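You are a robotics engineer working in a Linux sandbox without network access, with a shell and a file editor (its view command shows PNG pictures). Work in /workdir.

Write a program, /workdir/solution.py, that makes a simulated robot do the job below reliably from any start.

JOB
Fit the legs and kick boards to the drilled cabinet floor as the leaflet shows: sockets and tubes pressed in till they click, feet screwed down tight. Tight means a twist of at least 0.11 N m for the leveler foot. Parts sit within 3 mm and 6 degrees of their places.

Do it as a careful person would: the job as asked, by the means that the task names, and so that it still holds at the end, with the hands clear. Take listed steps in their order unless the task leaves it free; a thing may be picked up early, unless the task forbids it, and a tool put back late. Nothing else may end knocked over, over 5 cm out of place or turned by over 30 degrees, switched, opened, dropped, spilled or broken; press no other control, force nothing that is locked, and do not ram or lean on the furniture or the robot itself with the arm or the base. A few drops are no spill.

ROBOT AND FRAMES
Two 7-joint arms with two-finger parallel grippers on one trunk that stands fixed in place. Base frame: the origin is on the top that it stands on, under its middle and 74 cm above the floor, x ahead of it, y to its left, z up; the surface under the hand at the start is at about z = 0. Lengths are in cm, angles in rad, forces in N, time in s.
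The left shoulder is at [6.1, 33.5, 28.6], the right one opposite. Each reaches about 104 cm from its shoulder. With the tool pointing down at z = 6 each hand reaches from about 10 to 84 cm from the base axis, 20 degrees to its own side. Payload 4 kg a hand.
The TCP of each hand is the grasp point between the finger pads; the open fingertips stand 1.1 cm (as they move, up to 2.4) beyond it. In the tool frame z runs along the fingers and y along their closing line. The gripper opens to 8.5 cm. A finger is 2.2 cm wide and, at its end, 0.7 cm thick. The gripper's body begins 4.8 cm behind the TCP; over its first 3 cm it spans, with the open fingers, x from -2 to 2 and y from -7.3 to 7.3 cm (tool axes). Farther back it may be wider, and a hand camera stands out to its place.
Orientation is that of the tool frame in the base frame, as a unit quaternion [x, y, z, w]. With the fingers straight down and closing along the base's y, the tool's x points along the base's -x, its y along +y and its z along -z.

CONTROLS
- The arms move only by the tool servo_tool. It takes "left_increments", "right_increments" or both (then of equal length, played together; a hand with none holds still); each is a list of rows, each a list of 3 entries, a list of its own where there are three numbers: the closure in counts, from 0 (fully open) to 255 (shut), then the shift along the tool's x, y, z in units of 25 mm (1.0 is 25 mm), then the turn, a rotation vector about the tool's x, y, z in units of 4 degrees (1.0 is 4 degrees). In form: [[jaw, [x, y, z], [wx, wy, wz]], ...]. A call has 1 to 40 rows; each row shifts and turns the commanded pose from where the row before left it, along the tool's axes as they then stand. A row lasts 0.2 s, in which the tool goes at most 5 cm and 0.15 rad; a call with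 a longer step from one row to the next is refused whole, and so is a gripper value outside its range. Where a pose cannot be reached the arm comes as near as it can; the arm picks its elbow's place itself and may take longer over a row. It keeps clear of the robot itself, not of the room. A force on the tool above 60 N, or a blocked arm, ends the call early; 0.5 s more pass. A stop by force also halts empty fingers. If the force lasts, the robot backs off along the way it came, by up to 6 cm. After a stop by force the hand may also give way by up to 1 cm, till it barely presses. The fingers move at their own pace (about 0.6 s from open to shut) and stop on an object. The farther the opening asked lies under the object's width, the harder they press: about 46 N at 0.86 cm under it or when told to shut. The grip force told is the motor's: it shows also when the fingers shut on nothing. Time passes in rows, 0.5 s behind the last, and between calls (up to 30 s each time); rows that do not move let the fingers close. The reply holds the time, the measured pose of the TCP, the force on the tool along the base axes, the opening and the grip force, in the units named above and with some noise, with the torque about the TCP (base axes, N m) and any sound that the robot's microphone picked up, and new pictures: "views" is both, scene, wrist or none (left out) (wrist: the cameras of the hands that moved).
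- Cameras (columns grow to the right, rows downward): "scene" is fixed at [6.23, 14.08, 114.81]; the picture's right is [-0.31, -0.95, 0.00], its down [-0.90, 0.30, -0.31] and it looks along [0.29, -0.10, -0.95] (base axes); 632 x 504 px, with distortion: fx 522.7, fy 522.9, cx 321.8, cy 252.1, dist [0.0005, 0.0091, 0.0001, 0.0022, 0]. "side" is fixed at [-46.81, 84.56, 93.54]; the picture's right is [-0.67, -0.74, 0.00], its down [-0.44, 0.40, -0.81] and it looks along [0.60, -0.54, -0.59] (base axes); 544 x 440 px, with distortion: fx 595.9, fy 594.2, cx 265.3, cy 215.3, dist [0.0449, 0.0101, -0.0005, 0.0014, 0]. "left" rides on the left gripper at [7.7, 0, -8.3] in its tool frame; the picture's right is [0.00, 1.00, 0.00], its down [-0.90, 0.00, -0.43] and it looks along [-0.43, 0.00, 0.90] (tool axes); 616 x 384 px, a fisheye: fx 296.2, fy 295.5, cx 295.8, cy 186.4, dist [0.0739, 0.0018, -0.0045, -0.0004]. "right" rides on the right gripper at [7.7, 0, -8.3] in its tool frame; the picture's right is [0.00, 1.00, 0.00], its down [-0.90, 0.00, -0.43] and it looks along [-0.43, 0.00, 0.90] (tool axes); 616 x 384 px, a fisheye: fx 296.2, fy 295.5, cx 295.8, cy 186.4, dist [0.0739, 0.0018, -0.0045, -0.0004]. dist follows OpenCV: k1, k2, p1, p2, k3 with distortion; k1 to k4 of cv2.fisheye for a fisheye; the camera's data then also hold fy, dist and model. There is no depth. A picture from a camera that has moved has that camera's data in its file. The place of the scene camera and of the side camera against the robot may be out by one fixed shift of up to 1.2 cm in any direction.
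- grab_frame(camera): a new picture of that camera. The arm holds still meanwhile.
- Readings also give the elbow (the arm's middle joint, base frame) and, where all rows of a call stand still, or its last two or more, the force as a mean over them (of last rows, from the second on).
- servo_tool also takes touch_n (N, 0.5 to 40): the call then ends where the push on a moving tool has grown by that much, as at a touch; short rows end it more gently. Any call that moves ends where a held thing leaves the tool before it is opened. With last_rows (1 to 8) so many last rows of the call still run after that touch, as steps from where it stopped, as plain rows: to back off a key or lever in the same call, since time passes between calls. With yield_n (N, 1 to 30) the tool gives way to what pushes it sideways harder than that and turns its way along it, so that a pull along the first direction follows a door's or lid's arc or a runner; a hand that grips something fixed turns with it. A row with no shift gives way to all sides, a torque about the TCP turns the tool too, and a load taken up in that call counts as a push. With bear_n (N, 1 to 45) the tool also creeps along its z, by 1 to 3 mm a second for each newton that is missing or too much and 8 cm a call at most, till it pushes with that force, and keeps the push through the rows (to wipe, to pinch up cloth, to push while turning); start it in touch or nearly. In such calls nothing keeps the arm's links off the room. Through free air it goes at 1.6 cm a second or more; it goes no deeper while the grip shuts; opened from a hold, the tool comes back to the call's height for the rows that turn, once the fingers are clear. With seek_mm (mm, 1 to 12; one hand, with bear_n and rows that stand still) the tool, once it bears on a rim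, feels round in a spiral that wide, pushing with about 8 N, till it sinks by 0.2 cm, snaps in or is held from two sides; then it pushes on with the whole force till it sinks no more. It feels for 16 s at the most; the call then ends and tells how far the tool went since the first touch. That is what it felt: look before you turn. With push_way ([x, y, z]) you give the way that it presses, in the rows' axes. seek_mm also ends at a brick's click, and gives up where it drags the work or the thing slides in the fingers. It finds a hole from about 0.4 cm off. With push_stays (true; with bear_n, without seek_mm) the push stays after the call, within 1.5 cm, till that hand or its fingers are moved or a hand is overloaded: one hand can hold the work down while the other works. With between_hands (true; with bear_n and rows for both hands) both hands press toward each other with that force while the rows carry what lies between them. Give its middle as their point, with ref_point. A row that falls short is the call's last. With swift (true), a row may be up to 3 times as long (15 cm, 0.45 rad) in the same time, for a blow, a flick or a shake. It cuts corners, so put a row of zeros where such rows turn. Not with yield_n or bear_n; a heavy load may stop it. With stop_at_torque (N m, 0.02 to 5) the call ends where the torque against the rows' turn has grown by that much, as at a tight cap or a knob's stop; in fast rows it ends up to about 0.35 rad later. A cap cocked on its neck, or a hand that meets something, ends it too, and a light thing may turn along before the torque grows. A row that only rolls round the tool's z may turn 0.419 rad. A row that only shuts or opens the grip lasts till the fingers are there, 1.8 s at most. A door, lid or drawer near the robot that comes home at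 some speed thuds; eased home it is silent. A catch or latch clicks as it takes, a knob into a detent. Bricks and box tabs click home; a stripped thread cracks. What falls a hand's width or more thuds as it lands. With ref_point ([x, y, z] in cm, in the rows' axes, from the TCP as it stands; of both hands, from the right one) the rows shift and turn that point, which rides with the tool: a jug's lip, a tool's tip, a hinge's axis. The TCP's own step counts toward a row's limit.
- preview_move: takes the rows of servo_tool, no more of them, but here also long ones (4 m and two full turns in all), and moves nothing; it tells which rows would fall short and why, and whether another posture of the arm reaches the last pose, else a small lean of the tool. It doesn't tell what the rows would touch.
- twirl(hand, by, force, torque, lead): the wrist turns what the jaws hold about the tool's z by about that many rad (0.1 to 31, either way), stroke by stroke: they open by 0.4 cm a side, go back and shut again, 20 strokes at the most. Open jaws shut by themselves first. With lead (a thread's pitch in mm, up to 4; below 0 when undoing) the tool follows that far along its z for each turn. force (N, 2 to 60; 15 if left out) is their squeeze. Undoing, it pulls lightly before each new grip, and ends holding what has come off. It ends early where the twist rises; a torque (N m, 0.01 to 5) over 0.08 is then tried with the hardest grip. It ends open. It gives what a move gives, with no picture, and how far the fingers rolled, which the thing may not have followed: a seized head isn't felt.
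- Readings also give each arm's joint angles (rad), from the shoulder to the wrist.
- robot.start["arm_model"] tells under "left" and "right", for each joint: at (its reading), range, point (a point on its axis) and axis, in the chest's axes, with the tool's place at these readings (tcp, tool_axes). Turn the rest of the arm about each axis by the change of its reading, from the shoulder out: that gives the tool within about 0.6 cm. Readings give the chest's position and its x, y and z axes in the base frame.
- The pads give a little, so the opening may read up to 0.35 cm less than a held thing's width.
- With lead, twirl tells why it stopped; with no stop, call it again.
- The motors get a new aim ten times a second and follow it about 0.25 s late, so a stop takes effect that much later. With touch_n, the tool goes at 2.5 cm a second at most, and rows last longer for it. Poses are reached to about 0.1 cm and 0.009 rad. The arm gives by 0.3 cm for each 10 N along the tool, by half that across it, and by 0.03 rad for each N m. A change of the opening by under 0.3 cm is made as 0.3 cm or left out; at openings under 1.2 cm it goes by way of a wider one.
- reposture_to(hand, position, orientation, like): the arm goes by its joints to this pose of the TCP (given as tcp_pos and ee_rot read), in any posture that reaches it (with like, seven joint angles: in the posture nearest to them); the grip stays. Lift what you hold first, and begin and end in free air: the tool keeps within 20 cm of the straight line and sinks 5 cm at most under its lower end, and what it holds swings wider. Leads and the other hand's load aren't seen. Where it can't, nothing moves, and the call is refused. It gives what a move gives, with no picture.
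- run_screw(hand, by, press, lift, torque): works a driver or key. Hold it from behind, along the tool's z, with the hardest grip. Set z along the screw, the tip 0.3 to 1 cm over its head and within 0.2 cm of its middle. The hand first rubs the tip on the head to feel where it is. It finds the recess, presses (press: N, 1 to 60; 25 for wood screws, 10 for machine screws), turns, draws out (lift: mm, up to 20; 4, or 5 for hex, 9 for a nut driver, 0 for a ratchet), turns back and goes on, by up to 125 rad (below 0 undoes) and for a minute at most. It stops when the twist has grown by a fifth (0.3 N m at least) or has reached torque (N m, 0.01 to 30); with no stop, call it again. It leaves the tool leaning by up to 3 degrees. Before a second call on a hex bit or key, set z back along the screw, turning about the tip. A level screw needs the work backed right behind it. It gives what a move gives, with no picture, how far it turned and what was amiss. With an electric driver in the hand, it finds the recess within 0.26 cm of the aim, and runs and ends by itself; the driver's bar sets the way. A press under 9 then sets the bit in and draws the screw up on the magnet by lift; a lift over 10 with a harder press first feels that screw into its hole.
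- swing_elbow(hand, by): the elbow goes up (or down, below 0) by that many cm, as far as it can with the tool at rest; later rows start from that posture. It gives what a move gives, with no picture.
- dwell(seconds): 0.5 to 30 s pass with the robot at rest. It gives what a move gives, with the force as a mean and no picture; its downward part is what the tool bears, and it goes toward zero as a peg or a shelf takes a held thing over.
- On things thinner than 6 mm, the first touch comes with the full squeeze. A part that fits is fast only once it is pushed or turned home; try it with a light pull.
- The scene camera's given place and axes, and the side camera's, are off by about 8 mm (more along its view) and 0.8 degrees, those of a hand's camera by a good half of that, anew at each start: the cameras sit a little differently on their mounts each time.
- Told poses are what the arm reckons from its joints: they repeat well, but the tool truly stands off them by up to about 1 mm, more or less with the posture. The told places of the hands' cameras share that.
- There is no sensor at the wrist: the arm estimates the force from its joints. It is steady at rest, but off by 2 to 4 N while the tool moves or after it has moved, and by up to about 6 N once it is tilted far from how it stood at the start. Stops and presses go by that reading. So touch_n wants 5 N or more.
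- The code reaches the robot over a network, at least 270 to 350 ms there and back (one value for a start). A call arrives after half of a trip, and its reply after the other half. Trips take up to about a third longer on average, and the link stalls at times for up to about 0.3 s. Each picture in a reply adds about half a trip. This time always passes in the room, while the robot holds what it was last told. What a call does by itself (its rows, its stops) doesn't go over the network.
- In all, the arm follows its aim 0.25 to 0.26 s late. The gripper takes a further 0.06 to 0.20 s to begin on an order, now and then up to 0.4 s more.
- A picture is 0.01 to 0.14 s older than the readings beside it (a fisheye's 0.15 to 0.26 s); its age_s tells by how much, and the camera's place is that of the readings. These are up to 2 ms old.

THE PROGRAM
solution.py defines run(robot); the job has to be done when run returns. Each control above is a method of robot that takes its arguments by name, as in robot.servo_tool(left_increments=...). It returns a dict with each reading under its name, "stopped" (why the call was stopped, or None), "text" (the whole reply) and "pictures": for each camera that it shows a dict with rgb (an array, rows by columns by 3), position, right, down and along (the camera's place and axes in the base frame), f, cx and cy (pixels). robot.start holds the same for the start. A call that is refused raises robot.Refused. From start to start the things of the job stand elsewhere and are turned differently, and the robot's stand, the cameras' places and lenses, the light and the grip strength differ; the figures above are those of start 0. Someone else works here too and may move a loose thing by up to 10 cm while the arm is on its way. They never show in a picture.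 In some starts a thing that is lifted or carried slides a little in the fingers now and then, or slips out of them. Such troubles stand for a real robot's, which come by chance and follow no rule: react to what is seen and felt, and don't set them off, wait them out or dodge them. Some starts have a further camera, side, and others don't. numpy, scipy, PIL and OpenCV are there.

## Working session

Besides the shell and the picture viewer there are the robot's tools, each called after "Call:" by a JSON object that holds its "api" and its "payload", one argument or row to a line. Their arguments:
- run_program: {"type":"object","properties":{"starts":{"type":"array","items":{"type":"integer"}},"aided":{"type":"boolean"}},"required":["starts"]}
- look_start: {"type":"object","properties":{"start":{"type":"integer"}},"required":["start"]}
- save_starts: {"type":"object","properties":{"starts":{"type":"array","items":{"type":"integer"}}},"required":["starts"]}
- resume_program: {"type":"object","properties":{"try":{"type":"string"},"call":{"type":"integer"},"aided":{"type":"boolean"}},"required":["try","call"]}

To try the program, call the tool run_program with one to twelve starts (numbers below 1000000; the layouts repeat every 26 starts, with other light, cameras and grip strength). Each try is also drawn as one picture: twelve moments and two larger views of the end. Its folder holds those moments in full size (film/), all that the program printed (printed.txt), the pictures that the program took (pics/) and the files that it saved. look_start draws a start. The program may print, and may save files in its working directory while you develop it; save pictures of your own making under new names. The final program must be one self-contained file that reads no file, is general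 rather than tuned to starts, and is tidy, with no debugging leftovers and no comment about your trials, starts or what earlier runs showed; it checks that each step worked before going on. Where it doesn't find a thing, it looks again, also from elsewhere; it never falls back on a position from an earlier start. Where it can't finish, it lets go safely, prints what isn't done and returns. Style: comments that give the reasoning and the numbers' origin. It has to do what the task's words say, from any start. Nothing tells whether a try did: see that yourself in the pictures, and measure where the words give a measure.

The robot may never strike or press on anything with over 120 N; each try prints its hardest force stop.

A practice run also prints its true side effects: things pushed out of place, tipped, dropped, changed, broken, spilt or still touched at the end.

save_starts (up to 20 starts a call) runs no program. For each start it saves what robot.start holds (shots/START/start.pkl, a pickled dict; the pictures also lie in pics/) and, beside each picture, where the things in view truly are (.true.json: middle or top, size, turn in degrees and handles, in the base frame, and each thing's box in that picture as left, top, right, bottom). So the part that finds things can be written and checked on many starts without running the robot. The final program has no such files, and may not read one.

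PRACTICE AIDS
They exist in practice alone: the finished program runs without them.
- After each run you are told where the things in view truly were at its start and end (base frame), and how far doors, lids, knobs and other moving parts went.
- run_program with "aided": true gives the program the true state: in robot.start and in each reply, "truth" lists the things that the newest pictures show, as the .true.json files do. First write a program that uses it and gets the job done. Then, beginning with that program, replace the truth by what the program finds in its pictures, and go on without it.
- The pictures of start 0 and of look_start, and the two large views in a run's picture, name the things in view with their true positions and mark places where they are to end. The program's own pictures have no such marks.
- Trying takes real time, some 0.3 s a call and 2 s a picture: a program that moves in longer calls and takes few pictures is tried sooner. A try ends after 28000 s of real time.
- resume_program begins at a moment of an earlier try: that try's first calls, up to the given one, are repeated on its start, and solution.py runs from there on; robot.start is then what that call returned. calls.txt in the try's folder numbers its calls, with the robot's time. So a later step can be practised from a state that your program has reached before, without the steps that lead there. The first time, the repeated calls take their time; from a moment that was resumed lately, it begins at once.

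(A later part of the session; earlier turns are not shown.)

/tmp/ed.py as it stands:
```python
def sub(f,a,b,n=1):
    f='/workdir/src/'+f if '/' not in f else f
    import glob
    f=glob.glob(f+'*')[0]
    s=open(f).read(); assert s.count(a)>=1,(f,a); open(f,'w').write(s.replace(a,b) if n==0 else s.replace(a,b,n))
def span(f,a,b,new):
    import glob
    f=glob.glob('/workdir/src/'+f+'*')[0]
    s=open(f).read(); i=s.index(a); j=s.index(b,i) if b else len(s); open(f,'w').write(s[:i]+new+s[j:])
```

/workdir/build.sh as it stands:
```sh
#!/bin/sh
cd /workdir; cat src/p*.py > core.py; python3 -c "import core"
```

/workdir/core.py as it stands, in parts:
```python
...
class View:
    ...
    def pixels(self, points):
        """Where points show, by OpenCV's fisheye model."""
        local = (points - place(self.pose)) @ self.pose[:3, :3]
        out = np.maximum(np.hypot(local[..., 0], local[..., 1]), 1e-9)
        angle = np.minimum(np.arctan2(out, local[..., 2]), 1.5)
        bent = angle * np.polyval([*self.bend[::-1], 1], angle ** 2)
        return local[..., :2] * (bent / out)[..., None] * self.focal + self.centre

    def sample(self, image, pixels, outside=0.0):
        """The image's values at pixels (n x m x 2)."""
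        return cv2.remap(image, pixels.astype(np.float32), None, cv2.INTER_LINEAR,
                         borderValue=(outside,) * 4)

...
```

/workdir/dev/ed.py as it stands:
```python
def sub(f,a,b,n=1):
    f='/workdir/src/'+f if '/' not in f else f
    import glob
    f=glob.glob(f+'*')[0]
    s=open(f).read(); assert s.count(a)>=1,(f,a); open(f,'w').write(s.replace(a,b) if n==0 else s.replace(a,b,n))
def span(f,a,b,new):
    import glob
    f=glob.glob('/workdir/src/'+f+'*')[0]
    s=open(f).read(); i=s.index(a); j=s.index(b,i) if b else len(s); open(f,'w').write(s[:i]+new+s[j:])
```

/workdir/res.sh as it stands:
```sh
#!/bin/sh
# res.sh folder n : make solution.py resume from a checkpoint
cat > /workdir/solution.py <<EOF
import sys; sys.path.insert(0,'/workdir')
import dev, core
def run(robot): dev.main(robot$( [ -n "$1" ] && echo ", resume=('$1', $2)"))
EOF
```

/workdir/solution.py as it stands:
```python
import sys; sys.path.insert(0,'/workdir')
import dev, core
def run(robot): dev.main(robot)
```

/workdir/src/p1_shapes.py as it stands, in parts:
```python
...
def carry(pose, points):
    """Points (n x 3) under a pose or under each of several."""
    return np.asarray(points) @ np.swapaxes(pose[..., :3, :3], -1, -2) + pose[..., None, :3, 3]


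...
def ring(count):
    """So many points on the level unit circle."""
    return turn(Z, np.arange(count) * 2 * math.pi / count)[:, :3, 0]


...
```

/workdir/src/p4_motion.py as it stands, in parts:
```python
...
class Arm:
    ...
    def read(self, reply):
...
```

```bash
cd /workdir; cat src/p6_bench.py
```

```text
# ======================================================================== keeping track of the bench

LOOK_OPENING = 4.2                   # fingers that are shut further hide the middle of the picture


def camera_on(point, bearing, slant, distance):
    """A camera that looks at a point, leaning toward the bearing by `slant` degrees (below 0: away)."""
    return (flat(*point[:2], bearing, point[2]) @ turn(Y, -slant * DEG) @ turn(X, math.pi)
            @ turn(Z, math.pi / 2) @ shift([0, 0, -distance]))


class Bench:
    """What is where, as the hand cameras have seen it."""

    def __init__(self, robot):
        self.robot = robot
        self.arms = [Arm(robot, "left"), Arm(robot, "right")]
        self.floor, self.racks, self.leaflet, self.parts = None, None, None, []
        # What is in the way but has no model. Till the table's place is known, that is all ahead up to
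        # the leaflet's height, and all to the left up to the tripod's.
        self.blocks = [box(22, 120, -120, 120, 0, 29), box(-60, 17, 55, 120, 0, 48)]
        self.misses = []             # parts that were not there when a hand came for them
        self.focus = None            # the thing last worked on

    def other(self, arm):
        return self.arms[arm is self.arms[0]]

    def fitted(self, kind=None):
        return [part for part in self.parts if part.seat is not None and kind in (None, part.kind)]

    def loose(self, kind):
        return [part for part in self.parts if part.seat is None and part.kind == kind]

    def seats(self, kind):
        """The free seats of a kind, as things in the poses in which they are let go."""
        free = [seat for seat in SEATS[kind] if not any(part.seat is seat for part in self.parts)]
        return [Thing(kind, self.floor.pose @ seat @ shift(PROUD.get(kind, 0) * Z), seat) for seat in free]

    def inland(self, points):
        """How far points lie inside the table's edge."""
        local = (points[..., None, :2] - place(self.racks.pose)[:2]) @ self.racks.pose[:2, :2] - TABLE
        along = unit(np.roll(TABLE, -1, 0) - TABLE)
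        return (along[:, 0] * local[..., 1] - along[:, 1] * local[..., 0]).min(-1)

    def things(self, *but):
        return [thing for thing in (self.floor, self.racks, self.leaflet, *self.parts) if thing and thing not in but]

    def obstacles(self, arm, *but, parked=False):
        other = self.other(arm)
        return (POST + [BEHIND_POST] + COLUMNS[other.side] + other.solids(other.parked if parked else other.q)
                + self.blocks + solids_of(self.things(*but, arm.load)))

    def cover(self, *but):
        return hiding(self.things(*but))

    def park(self, arm):
        if np.abs(arm.q - arm.parked).max() > 0.2:
            arm.travel(arm.parked, self.obstacles(arm))

    def go(self, arm, q):
        self.park(self.other(arm))
        arm.travel(q, self.obstacles(arm))

    # ---------------------------------------------------------------- looking

    def look(self, arm):
        return View(self.robot.grab_frame(camera=arm.side)["pictures"][arm.side], arm, self.arms)

    def look_from(self, arms, cameras):
        """A list with a picture from the handiest of the camera poses (the first for choice), if any can be had."""
        tools, ways = np.array(cameras) @ inv(CAMERA), []
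        for arm in arms:
            solids = self.obstacles(arm, parked=True)
            q, cost = arm.postures(tools, solids)
            cost[arm.hand_gaps(tools, arm.hand_balls(), solids) < 2] = np.inf
            ways += [(cost[i] + i / len(cost), arm, q[i]) for i in np.flatnonzero(np.isfinite(cost))]
        for _, arm, q in sorted(ways, key=lambda way: way[0])[:3]:
            with contextlib.suppress(NoWay):
                self.go(arm, q)
                return [self.look(arm)]
        return []

    def sweep(self, arm, astray=0):
        """Four pictures from 45 cm that cover an arm's half of the bench; `astray` cm off the usual places."""
        side, views = 1 if arm.side == "left" else -1, []
        for x, y, bearing in ((27, 54, 150), (38, 42, 10), (42, 12, -30), (16, 12, -110)):
            eye = [x, side * y, 45] + astray * arm.dice.uniform([-1, -1, -1], [1, 1, 0])
            views += self.look_from([arm], [camera_on(eye, side * (bearing + more) * DEG, slant, 0)
                                            for slant in (0, 10) for more in (0, -20, 20)])
        return views

    def look_over(self, point, distance, but=None):
        """Three pictures of a place from different sides, for choice with the fingers straight down."""
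        views, cover = [], self.cover(but, self.floor, self.racks) + POST
        for bearing in (0, 120, 240):
            cameras = [camera_on(point, (bearing + more) * DEG, slant, distance + back) for back in (0, 6, 12)
                       for slant in (-25, -35, -12) for more in (0, 20, -20, 40, -40)]
            cameras.sort(key=lambda camera: any(solid.hides(place(camera), point[None])[0] for solid in cover))
            views += self.look_from(self.arms, cameras)
        return views

    def circle(self, arm):
        """Three pictures of the floor with the hand turned differently, which tell how its camera sits."""
        middle, views = place(self.floor.pose @ shift([0, 0, FLOOR_TOP])), []
        bearing = math.atan2(*(middle - arm.chain.points[0])[1::-1])
        for aside in (-75, 0, 75):
            views += self.look_from([arm], [camera_on(middle, bearing + (aside + more) * DEG, 0, 32) @ shift([0, 3, 0])
                                            for more in (0, 15, -15, 30, -30)])
        return views

    def survey(self):
        """Look over the whole bench, calibrate both hand cameras on the floor, and find everything."""
        for arm in self.arms:        # up and back first: the hands may start just over the leaflet
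            back = unit((arm.chain.points[0] - place(arm.tool)) * [1, 1, 0])
            with contextlib.suppress(Setback):
                arm.line(shift(6 * back + max(0, 35 - arm.tool[2, 3]) * Z) @ arm.tool, 4)
        views = []
        for astray in (0, 8, 8, 8):
            views += self.sweep(self.arms[1], astray) + self.sweep(self.arms[0], astray)
            if self.find_floor(views) and self.find_furniture(views):
                break
        else:
            raise Setback("the cabinet floor, the racks and the leaflet are not all to be seen")
        views += self.circle(self.arms[0]) + self.circle(self.arms[1])
        self.find_floor(views)
        self.find_furniture(views)
        for fallen in (False, True):
            self.find_parts(views, fallen)

    def find_floor(self, views):
        """Find the cabinet floor wherever it lies, if it shows; its front is the side with the blue label."""
        mounts, found = {arm: arm.mount for arm in self.arms}, []
        for pose in guesses("floor", np.eye(4), np.arange(0, 180, 5) * DEG, views, [], 2):
            floor = Thing("floor", pose)
            for reach in (14, 5):
                score = fit(floor, views, [], [2, 2, 0, 0, 0, 0.1], reach=reach, mounts=self.arms)
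            found.append((score, floor, [arm.mount for arm in self.arms]))
            for arm in self.arms:
                arm.mount = mounts[arm]
        score, floor, mounts = max(found, key=lambda find: find[0], default=(0, None, None))
        if score < 0.4:
            return False
        for arm, mount in zip(self.arms, mounts):
            arm.mount = mount
        label = [(x, y, FLOOR_TOP) for x in range(-2, 6) for y in (-8, -7, -6, -5)]
        self.floor = Thing("floor", max(spun(floor.pose, "floor", 2), key=lambda pose: shade(
            carry(pose, label), views, [], lambda view: view.tint("label"))))
        return True

    def find_furniture(self, views):
        """Find the racks, which tell where the table is, and the leaflet on it; true if both show."""
        def find(kind, yaws, flips, where):
            things = [Thing(kind, pose) for guess in guesses(kind, np.eye(4), yaws * DEG, views, [], 3, where)
                      for pose in spun(guess, kind, flips)]
            for thing, reach in itertools.product(things, (14, 6)):
                thing.score = fit(thing, views, [], [3, 3, 0, 0, 0, 0.15], reach=reach)
            return max((thing for thing in things if thing.score > 0.45), key=lambda thing: thing.score, default=None)

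        self.racks = find("racks", np.arange(0, 180, 5), 2, True) or self.racks
        if self.racks:
            yaws = heading(self.racks.pose) / DEG % 360 + np.arange(-30, 31, 5)
            self.leaflet = find("leaflet", yaws, 1, self.inland(CELLS) > 5) or self.leaflet
        if self.leaflet:
            self.blocks = [solid.moved(self.racks.pose) for solid in FIXTURES]
        return bool(self.leaflet)

    def odds(self, thing):
        """What speaks against a find: a hand has looked there in vain, or it is far from where the part was lost."""
        far = length((self.focus.middle() - thing.middle())[:2]) if self.focus and self.focus.kind == thing.kind else 0
        vain = sum(miss.kind == thing.kind and length(miss.middle() - thing.middle()) < 2 for miss in self.misses)
        return 0.6 ** vain * np.interp(far, (20, 40), (1, 0.6))

    def miss(self, part):
        """Note that a part is not where it seemed, or not as it seemed."""
        self.focus, part.lost = part, True
        self.misses.append(part)

    def find_parts(self, views, fallen):
        """Find the parts that are not known yet, on the table but not behind the leaflet; gives them."""
        behind = carry(inv(self.leaflet.pose), np.dstack([CELLS, 0 * CELLS[..., 0]]))
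        where, fresh = (self.inland(CELLS) > -3) & ((behind[..., 0] < 0) | (np.abs(behind[..., 1]) > 21)), []
        for kinds in (BOARDS, ("connector", *ROUND)):
            wanted = [kind for kind in kinds for _ in range(len(self.seats(kind)) - len(self.loose(kind)))]
            hints = ([landed(self.focus, self.things()), *self.seats(self.focus.kind)]
                     if self.focus and self.focus.kind in wanted else [])
            found = search(wanted, views, self.things(), where, fallen, hints, self.odds) if wanted else []
            self.parts += found
            fresh += found
        for part in fresh:           # the connector's ends look alike, but it topples with its top outward
            if part.kind == "connector" and self.focus:
                outward = self.focus.pose[:3, 2] + 0.2 * (part.middle() - self.focus.middle()) * [1, 1, 0] + 2 * Z
                part.pose = part.pose @ (END_OVER["connector"] if part.pose[:3, 2] @ outward < 0 else np.eye(4))
        for part, view in itertools.product(fresh, views):
            if part.kind == "tube" and unit(place(view.pose) - part.middle()) @ part.pose[:3, 2] > 0.7:
                self.read_ends(part, view)
        return fresh

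    def follow_floor(self, views):
        """Find the floor, with what is fitted to it, near where it was; true if it is there.

        The fit is free to take up the arm's own error, so that it holds for this hand as it stands.
        """
        floor, riders = self.floor, self.fitted()
        known = flat(*place(floor.pose)[:2], heading(floor.pose))
        found = [(0.45, known)]      # right fits score 0.63 to 0.88, partly right ones up to 0.52
        for reach, far in ((8, 0.3), (20, 1.5), (45, 3.0)):
            self.move_floor(known)
            spread, cover = [far, far, 0.1, 0.003, 0.003, far / 25], self.cover(floor, *riders)
            found.append((fit(floor, views, cover, spread, reach=reach, riders=riders), floor.pose))
            if found[-1][0] > 0.62:
                break
        floor.score, pose = max(found, key=lambda find: find[0])
        self.move_floor(pose)
        return pose is not known

    def refind_floor(self, views):
        """Find the floor after it has been pushed by up to 15 cm, or swung round a leg in screwing; true if so."""
        known, found = self.floor.pose, []
        starts = [known @ flat(x, y, -angle * DEG) @ shift([-x, -y, 0]) for x, y in HOLES for angle in (10, 20)]
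        starts += guesses("floor", np.eye(4), heading(known) + np.arange(-60, 61, 5) * DEG, views, [], 4,
                          length(CELLS - place(known)[:2]) < 15)
        for pose in starts:
            self.move_floor(pose)
            if self.follow_floor(views) and self.floor.score > 0.55:
                found.append((self.floor.score, self.floor.pose))
        self.move_floor(max(found, key=lambda find: find[0], default=(0, known))[1])
        return bool(found)

    def check_floor(self, arm):
        """Take a picture from where a hand stands, by which the floor is found anew."""
        view = self.look(arm)
        if not self.follow_floor([view]):
            self.focus, self.floor.lost = self.floor, True
            raise Setback("the cabinet floor is not where it was")
        return view

    def move_floor(self, pose):
        change = pose @ inv(self.floor.pose)
        for thing in (self.floor, *self.fitted()):
            thing.pose = change @ thing.pose

    def shown(self, thing, views):
        """Those of the views that would show most of a thing where it is thought to be."""
        points, cover = thing.points(), self.cover(thing, *self.fitted())
        return [view for view in best_views(thing, views, cover)
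                if view.shows(points, cover).mean() > 0.7 and length(place(view.pose) - thing.middle()) < 60]

    def review(self, point):
        """Look again at a place, and over the whole bench while something is missing."""
        for arm in self.arms:
            if not arm.load and arm.width < LOOK_OPENING:
                arm.fingers(LOOK_OPENING + 1)
        views = self.look_over(point * [1, 1, 0] + 2 * Z, 36)
        for wider in (False, True, False, True, False):
            if wider:
                views += self.sweep(self.arms[1], 8) + self.sweep(self.arms[0], 8)
            if self.shown(self.floor, views) or self.floor.lost:
                self.floor.lost = not self.follow_floor(views) and not self.refind_floor(views)
            for part in [part for part in self.parts if part.seat is None]:
                seen = self.shown(part, views)
                if len(seen) > 1 and all(arm.load is not part for arm in self.arms) and not self.refit_part(part, seen):
                    self.parts.remove(part)
            for part in self.find_parts(views, True):
                views += self.study(part)
            if not self.floor.lost and len(self.parts) == sum(map(len, SEATS.values())):
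                break
        if self.floor.lost:
            raise Setback("the cabinet floor is not to be seen")

    def study(self, part):
        """Look at a new find from close by, to tell how it lies or that it is none; gives the pictures."""
        views = self.look_over(part.middle(), 30 if part.kind in BOARDS else 22, part)
        if views and not self.refit_part(part, views, True):
            self.parts.remove(part)
            self.misses.append(part)
            return views
        for seat in self.seats(part.kind):       # a part that has slipped at its seat may have dropped into it
            if length((part.middle() - seat.middle()) * [1, 1, 0.15]) < 0.6 and part.tilt() < 10:
                part.seat = seat.seat
        return views

    def over_seat(self, part, views):
        """How far a fitted part stands over its seat; None if it is not there."""
        seat, cover, found = self.floor.pose @ part.seat, self.cover(part), []
        play = 0.04 if part.kind in ROUND else 0.1
        for up in np.arange(0, PROUD.get(part.kind, 0.6) + 0.1, 0.6):
            part.pose = shift(up * Z) @ seat
            spread = [play, play, 0.3, 0.01, 0.01, 0.1 if part.kind == "connector" else 0.02]
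            found.append((fit(part, views, cover, spread), part.pose))
        part.score, part.pose = max(found, key=lambda find: find[0])
        return part.pose[2, 3] - seat[2, 3] if part.score > LIKELY else None

    def refit_part(self, part, views, fallen=False):
        """Find a loose part near where it was, in pictures from close by; true if it is there."""
        known = self.things(part)
        found = settle(part.kind, [part.pose], views, known, 8)
        if found.score < SURE:       # it may be further off than its edges are looked for
            found = settle(part.kind, [found.pose, *(shift(0.8 * ring(6)) @ part.pose)], views, known, 8)
        found = resolve(found, views, known, fallen, 8)
        part.score = found.score
        if found.score < LIKELY:
            return False
        part.pose = found.pose
        if part.kind == "tube":
            for view in views[:3]:
                self.read_ends(part, view)
        return True

    def expect(self, part, views):
        """Refit a loose part that a hand has come for."""
        if not self.refit_part(part, views):
            self.miss(part)
            raise Setback(f"a {part.kind} is not where it was")

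    def read_ends(self, tube, view):
        """Add what a picture tells of which end of a tube is open; its pose has that end at the top.

        Seen at a slant, a bore darkens by 0.16 or more from its far lip toward the eye, whatever the
        light; the closed end by 0.08 at most. What is lighter than the lip lies behind the tube.
        """
        cover = self.cover(tube)
        for sign, shown in ((1, tube.pose), (-1, tube.pose @ END_OVER["tube"])):
            eye = carry(inv(shown), [place(view.pose)])[0] - 9.1 * Z
            end = shown @ flat(0, 0, math.atan2(eye[1], eye[0]), 9.1)
            if (unit(eye)[2] > 0.45 and view.shows(carry(end, 1.1 * ring(12)), cover).mean() > 0.9
                    and shade(carry(end, 0.9 * ring(12)), [view], [], lambda view: view.tint("table")) < 0.05):
                light = [shade(carry(end, [(x, y, 0) for y in (-0.3, 0, 0.3)]), [view], [], lambda view: view.light)
                         for x in (0.6, 0.3, 0, -0.3, -0.6, -0.8, -1.0)]
                lip = np.median(view.sample(view.light, carry(end, 1.15 * ring(12))))
                darkening = min(max(light[3:]), lip) - min(light[:3])
                tube.bore += sign * (22 / length(eye)) ** 2 * np.clip(darkening - 0.12, -0.12, 0.4)
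        if tube.bore < 0:
            tube.pose, tube.bore = tube.pose @ END_OVER["tube"], -tube.bore

    def check_ends(self, tube):
        """Look at the ends of a tube, as far as a hand camera gets to see them, till they are known."""
        for ends, turns in (((1, 0), (0, -20, 20, -35, 35)), ((1,), (20, -20, 0, 35, -35)),
                            ((0,), (-20, 20, 0, -35, 35))):
            if tube.bore >= 0.2 or tube.checked:
                return
            self.focus, cover, cameras = tube, self.cover(tube) + POST, []
            for slant, more, distance, end in itertools.product((50, 40, 33), turns, (22, 30, 17), ends):
                out = tube.pose[:3, 2] * (2 * end - 1)
                rim = carry(tube.pose, 1.2 * ring(8) + 9.1 * end * Z)
                camera = camera_on(rim.mean(0), math.atan2(out[1], out[0]) + more * DEG, -slant, distance)
                if -camera[:3, 2] @ out > 0.5 and not any(solid.hides(place(camera), rim).any() for solid in cover):
                    cameras.append(camera)
            views = self.look_from(self.arms, cameras) if cameras else []
            if views:
                self.expect(tube, views)
        tube.checked = True          # go by the best guess: the wrong end will not click
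```

```bash
cd /workdir; python3 - <<'EOF'
exec(open('/workdir/dev/ed.py').read())
sub('p6',"lip = np.median(view.sample(view.light, carry(end, 1.15 * ring(12))))","lip = np.median(view.sample(view.light, view.pixels(carry(end, 1.15 * ring(12)))[None]))")
EOF
./build.sh; cat src/p4_motion.py; ls runs | tail -40
```

```text
# ======================================================================== moving an arm

class Setback(Exception):
    """A step went otherwise than planned; the job looks again and tries anew."""


class NoWay(Setback):
    """A move has not been begun: there is no room for it, or the robot has refused it."""


ELBOW_ROOM = 0.12                    # joints are planned this far from their ends
WAY_GAP = 2.5                        # free moves keep this far from all that is known
TOUCH = 6                            # the force reading is off by up to 4 N while the tool moves


class Arm:
    """One arm: its readings, its moves, and the ways that it can take between solids."""

    def __init__(self, robot, side):
        self.robot, self.side, self.chain = robot, side, Chain(robot.start, side)
        self.mount = np.eye(4)       # the camera's true pose in the frame of its told one
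        self.opening = FULL_OPENING  # as last asked for
        self.load = None             # the thing in the fingers ...
        self.hold = None             # ... and its pose in the tool frame
        self.clicks = 0              # how many clicks have been heard in its moves
        self.trail = []              # the corners of its last ways
        self.failures = []           # the tool poses in which a step has failed
        self.dice = np.random.default_rng(0)
        # Parked, the hand hangs 43 cm up and well out to its own side.
        self.parked = np.array([0.7 if side == "left" else -0.7, -0.1, 0, 1.55, 0, 1.6, 0]) * self.chain.signs
        self.read(robot.start)
        self.aim = self.tool

    # ---------------------------------------------------------------- calls to the robot

    def read(self, reply):
        self.tool = shift(reply[f"{self.side}_tcp_pos"])
        self.tool[:3, :3] = Rotation.from_quat(reply[f"{self.side}_ee_rot"]).as_matrix()
        self.q = np.array(reply[f"{self.side}_joint angles"])
        self.width = reply[f"{self.side}_gripper_width"]
        self.stopped, self.rolled = reply.get("stopped") or "", reply.get("fingers rolled", 0.0)
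        self.clicks += any(line.startswith("heard") and "snap" in line for line in reply.get("text", "").splitlines())
        if self.load:
            self.load.pose = self.tool @ self.hold

    def call(self, control, aim, **arguments):
        """Run a control that is meant to end at the aim.

        Rows add to the commanded pose, which the tool follows to 0.1 cm; after a stop or a push
        the robot goes on from where the tool stands.
        """
        try:
            self.read(getattr(self.robot, control)(**arguments))
        except self.robot.Refused as refusal:
            raise NoWay(f"the {self.side} arm refuses a move: {refusal}") from None
        distance, angle = apart(aim, self.tool)
        self.aim = aim if not self.stopped and distance < 0.25 and angle < 0.02 else self.tool
        if self.load and (self.width < 0.6 or "left the tool" in self.stopped):
            kind, self.load.lost, self.load = self.load.kind, True, None
            raise Setback(f"a {kind} has slipped out of the fingers")
        if "left the tool" in self.stopped:      # the robot also says so of what the fingertips have pressed
            self.stopped = ""
        if self.stopped and control != "twirl" and "as much as was asked" not in self.stopped:
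            raise Setback(self.stopped)

    def rows(self, steps, **options):
        """Play steps (poses, each in the frame of the one before) with the opening last asked for."""
        jaw = round(255 * (1 - self.opening / FULL_OPENING))
        for first in range(0, len(steps), 40):
            aim, rows = self.aim, []
            for step in steps[first:first + 40]:
                aim = aim @ step
                rows.append([jaw, (place(step) / 2.5).tolist(),
                             (Rotation.from_matrix(step[:3, :3]).as_rotvec() / (4 * DEG)).tolist()])
            self.call("servo_tool", aim, **{f"{self.side}_increments": rows}, **options)
            if self.stopped:
                break

    def line(self, goal, pace=2.5, **options):
        """Go straight to a pose, by `pace` cm a row; false if a touch that was asked for stopped the tool."""
        for _ in range(2):           # the first move after a hard push falls up to 2.4 cm short
            distance, angle = apart(self.aim, goal)
            count = max(1, math.ceil(distance / pace), math.ceil(angle / 0.12))
            poses = [between(self.aim, goal, i / count) for i in range(count + 1)]
            self.rows([inv(a) @ b for a, b in zip(poses, poses[1:])], **options)
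            if self.stopped or apart(self.tool, goal)[0] < 0.3:
                return not self.stopped
        if apart(self.tool, goal)[0] > 0.6:
            raise Setback(f"the {self.side} arm falls short of a pose")
        return True

    def exactly(self, goal):
        """Go through free air to a pose, and once more where the servo leaves more over than it mostly does."""
        free = self.line(goal, 0.5, touch_n=TOUCH + 6)
        distance, angle = apart(self.tool, goal)
        if free and (distance > 0.12 or angle > 0.012):
            free = self.line(goal @ inv(self.tool) @ self.aim, touch_n=TOUCH + 6)
        if not free:
            raise Setback(f"the {self.side} hand has met something")

    def rise(self, by, pace=2.0, **options):
        return self.line(shift(by * Z) @ self.aim, pace, **options)

    def bear(self, force, rows, way=0 * Z):
        """Push straight down with a force for so many rows, in which the tool goes by a level way."""
        self.rows([shift(way @ self.aim[:3, :3] / rows)] * rows, bear_n=force, push_way=(-self.tool[2, :3]).tolist())
        self.aim = self.tool

    def fingers(self, opening):
        self.opening = opening
        self.rows([np.eye(4)])

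    def twirl(self, by, torque):
        """Screw what is between the fingers down; true if the twist has risen to the torque."""
        self.call("twirl", self.tool, hand=self.side, by=by, torque=torque, lead=10 * PITCH)
        self.aim, self.opening = self.tool, self.width
        return "twist" in self.stopped

    def repose(self, q):
        """Go by the joints, in two legs where the robot would refuse the whole way or has done so.

        It wants the tool near the straight line, and finds no posture where the wrist is straight.
        """
        postures = np.linspace(self.q, q, 15)
        way = place(self.chain.forward(postures)[0])
        along = unit(way[-1] - way[0])
        aside = way - way[0] - np.clip((way - way[0]) @ along, 0, length(way[-1] - way[0]))[:, None] * along
        if length(aside).max() < 16 and way[:, 2].min() > min(way[0, 2], way[-1, 2]) - 3.5:
            goal = self.chain.forward(q)[0]
            try:
                self.call("reposture_to", goal, hand=self.side, position=place(goal).tolist(),
                          orientation=Rotation.from_matrix(goal[:3, :3]).as_quat().tolist(), like=q.tolist())
                return
            except NoWay:
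                if np.abs(q - self.q).max() < 0.4:
                    raise
        self.repose(max(postures[[7, 5, 9, 3, 11]], key=lambda middle: min(abs(middle[5]), 0.3)))
        self.repose(q)

    # ---------------------------------------------------------------- room for the arm

    def hand_balls(self, opening=None):
        opening = self.width if opening is None else opening
        return np.vstack([pad_balls(opening), body_balls(opening)])

    def tips(self):
        """The height of the lowest fingertip."""
        pads = pad_balls(self.width)
        return (carry(self.tool, pads[:, :3])[:, 2] - pads[:, 3]).min()

    def balls(self):
        """Middles and radii of the balls that cover the whole arm as it stands."""
        (links, radii), hand = self.chain.link_balls(self.q), self.hand_balls()
        return np.vstack([links, carry(self.tool, hand[:, :3])]), np.concatenate([radii, hand[:, 3]])

    def solids(self, q):
        """The arm in a posture, as an obstacle to the other one."""
        (links, radii), hand, tool = self.chain.link_balls(q), body_balls(FULL_OPENING), self.chain.forward(q)[0]
        middles, radii = np.vstack([links, carry(tool, hand[:, :3])]), np.concatenate([radii, hand[:, 3]])
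        tip = place(tool @ shift([0, 0, -3]))
        return [Solid(shift(middle), np.full(3, radius), True)
                for middle, radius in [*zip(middles[radii > 2.9], radii[radii > 2.9]), (tip, 7.5)]]

    def link_gaps(self, q, solids):
        """The links' gap from the solids, the table and, from the elbow on, the arm's own column."""
        middles, radii = self.chain.link_balls(q)
        return np.minimum.reduce([gaps(middles[:, 2:], radii[2:], solids),
                                  gaps(middles[:, 5:], radii[5:], COLUMNS[self.side]),
                                  (middles[..., 2] - radii).min(1)])

    def hand_gaps(self, tools, hand, solids):
        """The gap of balls that ride with the tool from the solids, the table and the arm's column."""
        middles = carry(tools, hand[:, :3])
        return np.minimum(gaps(middles, hand[:, 3], solids + COLUMNS[self.side] + [self.shoulder()]),
                          (middles[..., 2] - hand[:, 3]).min(1))

    def shoulder(self):
        return Solid(shift([*self.chain.points[0, :2], 30]), np.array([7.0, 7.0, 7.0]), True)

    def postures(self, tools, solids, start=None):
        """For each tool pose the best joints and their cost (infinite where there are none).

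        Dear are: a long way from `start`, a joint near its end, a straight wrist or elbow (where
        the joints race), a wrist bent backward (the way there leads through the straight one),
        a leaning elbow, and links close to something.
        """
        q = self.chain.postures(tools)
        with np.errstate(invalid="ignore"):
            room, bend = self.chain.room(q), np.minimum(np.abs(q[..., 5]), q[..., 3])
            way = np.abs(q - (self.q if start is None else start)) * [1, 1, 1, 1, 1, 1, 0.5]
            cost = (0.4 * way.max(-1) + 3 * np.maximum(0.4 - room, 0) + 4 * np.maximum(0.6 - bend, 0)
                    + 2.5 * (q[..., 5] < 0) + 0.3 * np.abs(q[..., 2]))
            cost = np.where((room > ELBOW_ROOM) & (bend > 0.25), cost, np.inf)
        some = np.isfinite(cost)
        if some.any():
            gap = self.link_gaps(q[some], solids)
            cost[some] += np.where(gap > 1.0, 0.5 * (3 - gap), np.inf)
        rows, best = np.arange(len(q)), cost.argmin(1)
        return q[rows, best], cost[rows, best]

    def track(self, q, goal, solids):
        """The joints after a straight move of the tool from posture q, or None if it is not to be made."""
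        start = self.chain.forward(q)[0]
        distance, angle = apart(start, goal)
        way = [q]
        for share in np.linspace(0, 1, 2 + int(distance / 2 + angle / 0.1))[1:]:
            way.append(self.chain.follow(way[-1], between(start, goal, share)))
        way = np.array(way)
        if (apart(self.chain.forward(way[-1])[0], goal)[0] < 0.05 and self.chain.room(way).min() > 0.05
                and np.abs(np.diff(way, axis=0)).max() < 0.35 and self.link_gaps(way, solids).min() > 0.5):
            return way[-1]
        return None

    def route(self, goal, solids):
        """Corners of a free way through joint space from here to the goal posture, or None."""
        ways = (self.draw_route(goal, solids, spread) for spread in (0.3, 0.45, 0.2, 0.6))
        return next((way for way in ways if way is not None), None)

    def draw_route(self, goal, solids, spread):
        """One search for such a way.

        The corners are drawn from the two ends lifted straight up or shifted aside, from the way that
        the arm has come by, and from random postures between; the shortest chain is checked leg by
        leg until one is free.
        """
        hand = self.hand_balls()
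        if self.load:
            hand = np.vstack([hand, np.c_[carry(self.hold, balls(self.load.kind)),
                                          np.zeros(len(balls(self.load.kind)))]])

        def gap(q):
            tools = self.chain.forward(q)[0]
            lowest = (carry(tools, hand[:, :3])[..., 2] - hand[:, 3]).min(1)
            return np.minimum(self.link_gaps(q, solids), self.hand_gaps(tools, hand, solids)), lowest

        nodes = [self.q, goal]
        for q in (self.q, goal):
            for _ in range(4):
                q = self.chain.follow(q, shift([0, 0, 6]) @ self.chain.forward(q)[0], 5)
                nodes.append(q)
        share = self.dice.random((80, 1))
        nodes += list(nodes[3] + share * (nodes[7] - nodes[3]) + self.dice.normal(0, spread, (80, 7)))
        for q in (self.q, goal):
            aside = shift(self.dice.uniform([-1, -1, 0], [1, 1, 1], (16, 3)) * 50 * spread)
            nodes += list(self.chain.follow(np.tile(q, (16, 1)), aside @ self.chain.forward(q)[0], 5))
        nodes = np.array(nodes + self.trail)
        clear, lowest = gap(nodes)
        # Ends that are near something excuse a way as near; low flat things are flown over in any case.
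        least, floor = min(WAY_GAP, *(clear[:2] - 0.3)), min(10, *(lowest[:2] - 1))
        good = (clear > least) & (lowest > floor) & (self.chain.room(nodes) > 0.05) & (np.abs(nodes[:, 5]) > 0.25)
        good[:2] = True
        nodes = nodes[good]
        swing = np.abs(nodes[:, None] - nodes).max(-1)
        # A halt costs as much as 0.4 rad. A load is best carried low, where a fall does it no harm.
        cost = swing + 0.4 + (0.02 * (lowest[good, None] + lowest[good]) if self.load else 0)
        checked = set()
        for _ in range(150):
            total, before = dijkstra(cost, indices=1, return_predecessors=True)
            if not np.isfinite(total[0]):
                break
            way = [0]
            while way[-1] != 1:
                way.append(before[way[-1]])
            for a, b in zip(way, way[1:]):
                if (a, b) not in checked:
                    clear, lowest = gap(np.linspace(nodes[a], nodes[b], 3 + int(swing[a, b] / 0.025)))
                    if clear.min() < least or lowest.min() < floor:
                        cost[a, b] = cost[b, a] = np.inf
                        break
                    checked.add((a, b))
            else:
                return nodes[way[1:]]
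        return None

    def travel(self, goal, solids):
        """Take a free way to the goal posture."""
        way = self.route(goal, solids)
        if way is None:
            raise NoWay(f"the {self.side} arm finds no free way")
        self.trail = [*self.trail[-4:], self.q, *way]
        for q in way:
            self.repose(q)
024_start314
024_start317
024_start323
024_start326
024_start333
024_start335
024_start337
025_start335
026_start326
027_start521
027_start523
027_start524
027_start526
027_start527
027_start529
027_start530
027_start532
027_start533
027_start535
027_start538
027_start544
028_start521
028_start526
028_start535
029_start526
030_start526
031_start521
032_start624
032_start626
032_start629
032_start630
032_start632
032_start635
032_start638
032_start639
032_start640
032_start641
032_start645
032_start647
033_start624
```

```bash
cd /workdir; time python3 dev/smoke.py 2>&1 | tail -15
```

```text
undefined set()
unknown attrs set()
unused [] long lines 0
15
[('short board', np.float64(0.53)), ('long board', np.float64(0.63)), ('socket', np.float64(0.72)), ('tube', np.float64(0.72)), ('connector', np.float64(0.65)), ('foot', np.float64(0.79))] 15
real	3m38.512s
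user	3m30.296s
sys	0m1.015s
```

```bash
cd /workdir; grep -l "> press tube" runs/*/log.txt | while read f; do echo "== $f $(grep -c '> press tube' $f)"; done; echo; grep -l "> press socket" runs/*/log.txt | while read f; do echo "== $f $(grep -c '> press socket' $f)"; done; echo; grep -c "> insert" runs/02[4-9]*/log.txt | head -30; grep -n "checkpoint" runs/033_start624/log.txt | sed -n 1,30p
```

```text
== runs/033_start624/log.txt 1

== runs/019_start14/log.txt 2
== runs/019_start21/log.txt 1

runs/024_start312/log.txt:15
runs/024_start314/log.txt:15
runs/024_start317/log.txt:15
runs/024_start323/log.txt:15
runs/024_start326/log.txt:9
runs/024_start333/log.txt:15
runs/024_start335/log.txt:15
runs/024_start337/log.txt:15
runs/025_start335/log.txt:0
runs/026_start326/log.txt:8
runs/028_start521/log.txt:15
runs/028_start526/log.txt:7
runs/028_start535/log.txt:6
runs/029_start526/log.txt:0
60:== checkpoint 38 socket t 133.7 cpu 34
88:== checkpoint 55 socket t 195.2 cpu 35
116:== checkpoint 72 socket t 225.6 cpu 36
147:== checkpoint 92 socket t 267.8 cpu 37
177:== checkpoint 111 tube t 311.3 cpu 37
237:== checkpoint 147 tube t 394.4 cpu 40
347:== checkpoint 216 tube t 496.7 cpu 43
364:== checkpoint 226 tube t 512.1 cpu 43
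397:== checkpoint 245 tube t 556.2 cpu 44
425:== checkpoint 263 tube t 613.0 cpu 48
461:== checkpoint 284 tube t 659.0 cpu 48
477:== checkpoint 294 long board t 680.6 cpu 49
509:== checkpoint 312 short board t 727.0 cpu 50
538:== checkpoint 329 connector t 765.2 cpu 51
570:== checkpoint 348 connector t 815.8 cpu 52
599:== checkpoint 370 foot t 863.0 cpu 54
630:== checkpoint 389 foot t 903.5 cpu 55
650:== checkpoint 399 foot t 1009.0 cpu 56
757:== checkpoint 468 foot t 1117.8 cpu 60
775:== checkpoint 478 foot t 1134.1 cpu 61
795:== checkpoint 488 foot t 1257.0 cpu 61
829:== checkpoint 510 foot t 1301.9 cpu 62
849:== checkpoint 520 foot t 1416.4 cpu 63
958:== checkpoint 591 foot t 1530.0 cpu 67
1053:== checkpoint 652 foot t 1617.7 cpu 71
1066:== checkpoint 659 foot t 1631.8 cpu 71
1175:== checkpoint 730 foot t 1744.5 cpu 76
1271:== checkpoint 792 foot t 1834.0 cpu 80
1284:== checkpoint 799 foot t 1848.4 cpu 80
1392:== checkpoint 869 foot t 1952.4 cpu 85
```

```bash
cd /workdir; awk '/== checkpoint 263/,/== checkpoint 29[0-9]/' runs/033_start624/log.txt | cut -c1-230 | head -80
```

```text
== checkpoint 263 tube t 613.0 cpu 48
> step tube
  > check_ends tube
  > choose tube
    plan right cost 1.3 grip 0.0 [48.02 15.    4.72] -> [19.04 12.08  6.8 ] seat tilt 0 z [-0.  0. -1.] [-0. -0. -1.] open 5.4 4.199999999999999
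  > come_for 
    #264 614s R servo1  at [ 28.93 -52.1   43.44] off [-0.02 -0.02 -0.03] F [ 0.3  0.2 -1.8] w 5.44 q   
    #265 623s L repos  at [28.94 52.12 43.43] off [-0.05  0.01 -0.02] F [-0.5  2.4 -1.2] w 4.24 q [-0.6 -0.1  0.1  1.6  0.   1.6 -0. ]  
    #266 626s R repos  at [ 55.41 -28.57  33.92] off [-0.04 -0.07  0.01] F [-1.1 -1.4 -0.3] w 5.44 q [ 0.1  0.4  0.   1.2  0.   1.5 -0.4]  
    #267 629s R repos  at [48.05 15.04 14.67] off [-0.03 -0.04  0.01] F [ 0.  -0.4  0.5] w 5.44 q [ 0.8  0.9 -0.   0.9  0.   1.3 -0.9]  
    #268 look 57 right
    ends 0.20 -> 0.08 [48.21 15.04  4.71] [ 0.01 -0.    1.  ]
    part tube [48.21 15.04  4.71] tilt 0.4 sc 0.40 ERR [ 0.21 -0.06  0.11] ttilt 180 moved [ 0.19  0.04 -0.01]
  > pick_up  
    #269 632s R servo8 {'touch_n': 12} at [48.29 14.97 11.08] off [-0.06  0.06  0.09] F [-0.4 -0.6  0.5] w 5.44 q   
    #270 633s R servo1 {'touch_n': 12} at [48.26 15.03 11.29] off [-0.1   0.06 -0.04] F [-0.1 -0.7  0.4] w 5.44 q   
    #271 636s R servo8 {'touch_n': 8} at [48.27 14.97  7.57] off [-0.04  0.07  0.1 ] F [-0.6 -1.1 -0.2] w 5.44 q   
    #272 638s R servo1  at [48.23 15.06  7.68] off [-0.   -0.02 -0.01] F [-0.5 -0.3  1.1] w 2.81 q   
    #273 640s R servo4  at [48.22 14.97 14.64] off [0.01 0.07 0.03] F [-0.8 -1.1 -1.2] w 2.81 q   
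  > insert right  
    #274 643s R repos  at [18.98 12.07 14.29] off [ 0.06  0.01 -0.03] F [-0.2 -0.2 -0.9] w 2.81 q [ 1.3  0.6 -0.   1.7  0.   0.9 -0.3]  
    #275 look 58 right
    floor True floor [26.21  2.31  0.89] tilt 0.0 sc 0.71 ERR [ 0.11  0.01 -0.01] ttilt 0 dyaw -0.3 change [0.04 0.02 0.03] [ 0.03 -0.03 -0.06]
    load tube [18.96 11.99 11.34] tilt 0.7 sc 0.50 ERR [0.06 0.09 0.14] ttilt 180 change [-0.09 -0.01 -0.02] [-0.5  0.2  0. ]
    #276 645s R servo3 {'touch_n': 12} at [19.14 12.25 12.76] off [ 0.01 -0.08  0.03] F [-0.6 -1.3  0.5] w 2.81 q   
    #277 648s R servo10 {'touch_n': 6} at [19.19 12.24 11.31] off [-0.04 -0.07 -0.02] F [-1.  -1.2  0.4] w 2.81 q   
    #278 650s R servo5 {'touch_n': 8} at [19.15 12.24 10.01] off [-0.   -0.07 -0.62] F [ 0.  -1.   1.1] w 2.81 q  stopped in row 5 (right hand): TOUCH; the commanded pose now lies on the row's line, as fa stopped in row 5 (right h
    #279 652s R servo5 {'bear_n': 35} at [19.12 12.31  9.97] off [ 0.03 -0.07  0.04] F [-3.5 -9.5 35.8] w 2.81 q   
    #280 654s R servo5 {'bear_n': 45} at [19.22 12.47  9.56] off [-0.1  -0.16  0.41] F [-1.4 -8.9 39.6] w 2.81 q   
    #281 656s R servo1  at [19.23 12.48  9.54] off [-0.01 -0.01  0.02] F [-0.8  0.4 -0.9] w 4.24 q   
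    #282 657s R servo4  at [19.18 12.21 14.37] off [0.08 0.24 2.19] F [-0.8  0.3 -1.5] w 4.24 q   
    #283 659s R servo2  at [19.28 12.44 16.57] off [-0.02  0.01 -0.01] F [ 0.5 -1.1 -1.8] w 4.24 q   
    #284 look 59 right
    floor True floor [26.17  2.25  0.88] tilt 0.1 sc 0.70 ERR [ 0.07 -0.05 -0.02] ttilt 0 dyaw -0.2 change [-0.04 -0.06 -0.01] [-0.06  0.02  0.11]
    over 0.40 askew 0.0 tube [19.03 12.04  7.22] tilt 0.0 sc 0.51 ERR [ 0.03 -0.06  0.32] ttilt 180
    ends 0.00 -> 0.51 [19.03 12.04  7.22] [0. 0. 1.]
== checkpoint 284 tube t 659.0 cpu 48
> step tube
  > press tube
    #285 661s R servo1  at [19.28 12.42 16.54] off [-0.02  0.03  0.02] F [ 0.4 -1.  -1.7] w 4.24 q   
    #286 662s R repos  at [19.09 12.   22.28] off [-0.05  0.04 -0.04] F [ 0.  -0.4 -0.5] w 4.24 q [ 1.3  0.5 -0.   1.6  0.   1.1 -0.3]  
    #287 look 60 right
    floor True floor [26.16  2.3   0.93] tilt 0.0 sc 0.70 ERR [0.06 0.   0.03] ttilt 0 dyaw -0.1 change [-0.01  0.05  0.05] [0.12 0.01 0.03]
    over 0.49 askew 0.0 tube [19.02 12.08  7.38] tilt 0.2 sc 0.49 ERR [ 0.02 -0.02  0.48] ttilt 180
    ends 0.51 -> 0.72 [19.02 12.08  7.38] [ 0. -0.  1.]
    #288 665s R servo1  at [19.09 12.01 22.23] off [-0.05  0.03  0.01] F [ 0.1 -0.4 -0.4] w 0.0 q   
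    #289 668s R servo12 {'touch_n': 12} at [19.07 12.05 16.4 ] off [-0.04  0.04 -0.  ] F [ 0.  -0.5 -0.2] w 0.0 q   
    #290 673s R servo34 {'touch_n': 6} at [19.05 12.05 13.79] off [-0.02  0.04 -2.39] F [-0.5 -0.5  1.2] w 0.0 q  stopped in row 20 (right hand): TOUCH; the commanded pose now lies on the row's line, as f stopped in row 20 (right 
    #291 675s R servo5 {'bear_n': 35} at [19.09 12.19 13.79] off [-0.04 -0.14  0.  ] F [-3.6 -8.8 35.5] w 0.0 q   
    #292 677s R servo5 {'bear_n': 45} at [19.08 12.28 13.8 ] off [ 0.01 -0.09 -0.01] F [ -4.2 -10.9  44.6] w 0.0 q   
    !! SETBACK stopped in row 7 (right hand): the force on the tool passed its limit at 64 N (the readings are from after the stop); the commanded pose is now the measured one
    #294 681s R servo4  at [19.07 12.28 20.8 ] off [ 0.02  0.02 -0.01] F [ 0.2 -1.  -1.6] w 0.0 q   
== checkpoint 294 long board t 680.6 cpu 49
```

```bash
cd /workdir; ./res.sh 033_start624 284; cat solution.py
```

```text
import sys; sys.path.insert(0,'/workdir')
import dev, core
def run(robot): dev.main(robot, resume=('033_start624', 284))
```

Call:
{"api": "resume_program", "payload": {
  "try": "033_start624",
  "call": 284,
  "aided": true
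}}

```text
start 624: the program ran to its end; ended at 1614 s after 253 calls; force stops 1, the hardest at 63 N; side effects: none; picture: runs/034_start624/film.png
truly, at the start (base frame, cm): drilled cabinet floor middle [26.2, 2.4, 0.9], turned 88.0 degrees; long kick board middle [35.4, 45.5, 4.5], turned -36.0 degrees; short kick board middle [37.5, 30.2, 4.5], turned 180.0 degrees; corner connector middle [36.9, 23.9, 4.5], turned -124.0 degrees; leveler socket middle [25.3, -22.6, 2.2], turned 46.0 degrees; leveler socket middle [35.7, -42.6, 2.1], turned 89.0 degrees; leveler socket middle [41.8, -19.5, 2.3], turned -90.0 degrees; leveler socket middle [50.4, -19.5, 2.3], turned -90.0 degrees; leveler tube middle [5.1, -20.8, 1.4], turned -64.0 degrees; leveler tube middle [45.8, 0.3, 1.4], turned 138.0 degrees; leveler tube middle [45.9, -41.3, 1.4], turned -36.0 degrees; leveler tube middle [53.8, -31.4, 4.6], turned 49.0 degrees; leveler foot middle [55.0, -39.9, 1.7], turned -106.0 degrees; leveler foot middle [45.2, -30.8, 1.7], turned 144.0 degrees; leveler foot middle [8.2, -10.1, 1.7], turned -164.0 degrees; leveler foot middle [24.5, -47.3, 1.7], turned 69.0 degrees
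truly, at the end (base frame, cm): drilled cabinet floor middle [26.2, 2.2, 0.9], turned 88.0 degrees; long kick board middle [35.3, 3.0, 6.3], turned 88.0 degrees; short kick board middle [24.6, -8.9, 6.3], turned -2.0 degrees; corner connector middle [36.8, -11.3, 6.3], turned 88.0 degrees; leveler socket middle [33.3, -7.6, 2.7], turned 113.0 degrees; leveler socket middle [18.3, -7.1, 2.7], turned -168.0 degrees; leveler socket middle [19.0, 11.9, 2.7], turned -50.0 degrees; leveler socket middle [34.0, 11.4, 2.7], turned -3.0 degrees; leveler tube middle [19.0, 11.9, 6.9], turned -41.0 degrees; leveler tube middle [18.3, -7.1, 6.9], turned 58.0 degrees; leveler tube middle [34.0, 11.4, 6.9], turned -32.0 degrees; leveler tube middle [33.3, -7.6, 6.9], turned 152.0 degrees; leveler foot middle [33.3, -7.6, 11.6], turned -42.0 degrees; leveler foot middle [19.0, 11.9, 11.6], turned -160.0 degrees; leveler foot middle [34.0, 11.4, 11.6], turned -87.0 degrees; leveler foot middle [18.3, -7.1, 11.6], turned 145.0 degrees
Setback: a tube does not click: it stands in its socket upside down.
t 1612.7 calls 537 cpu 21
```

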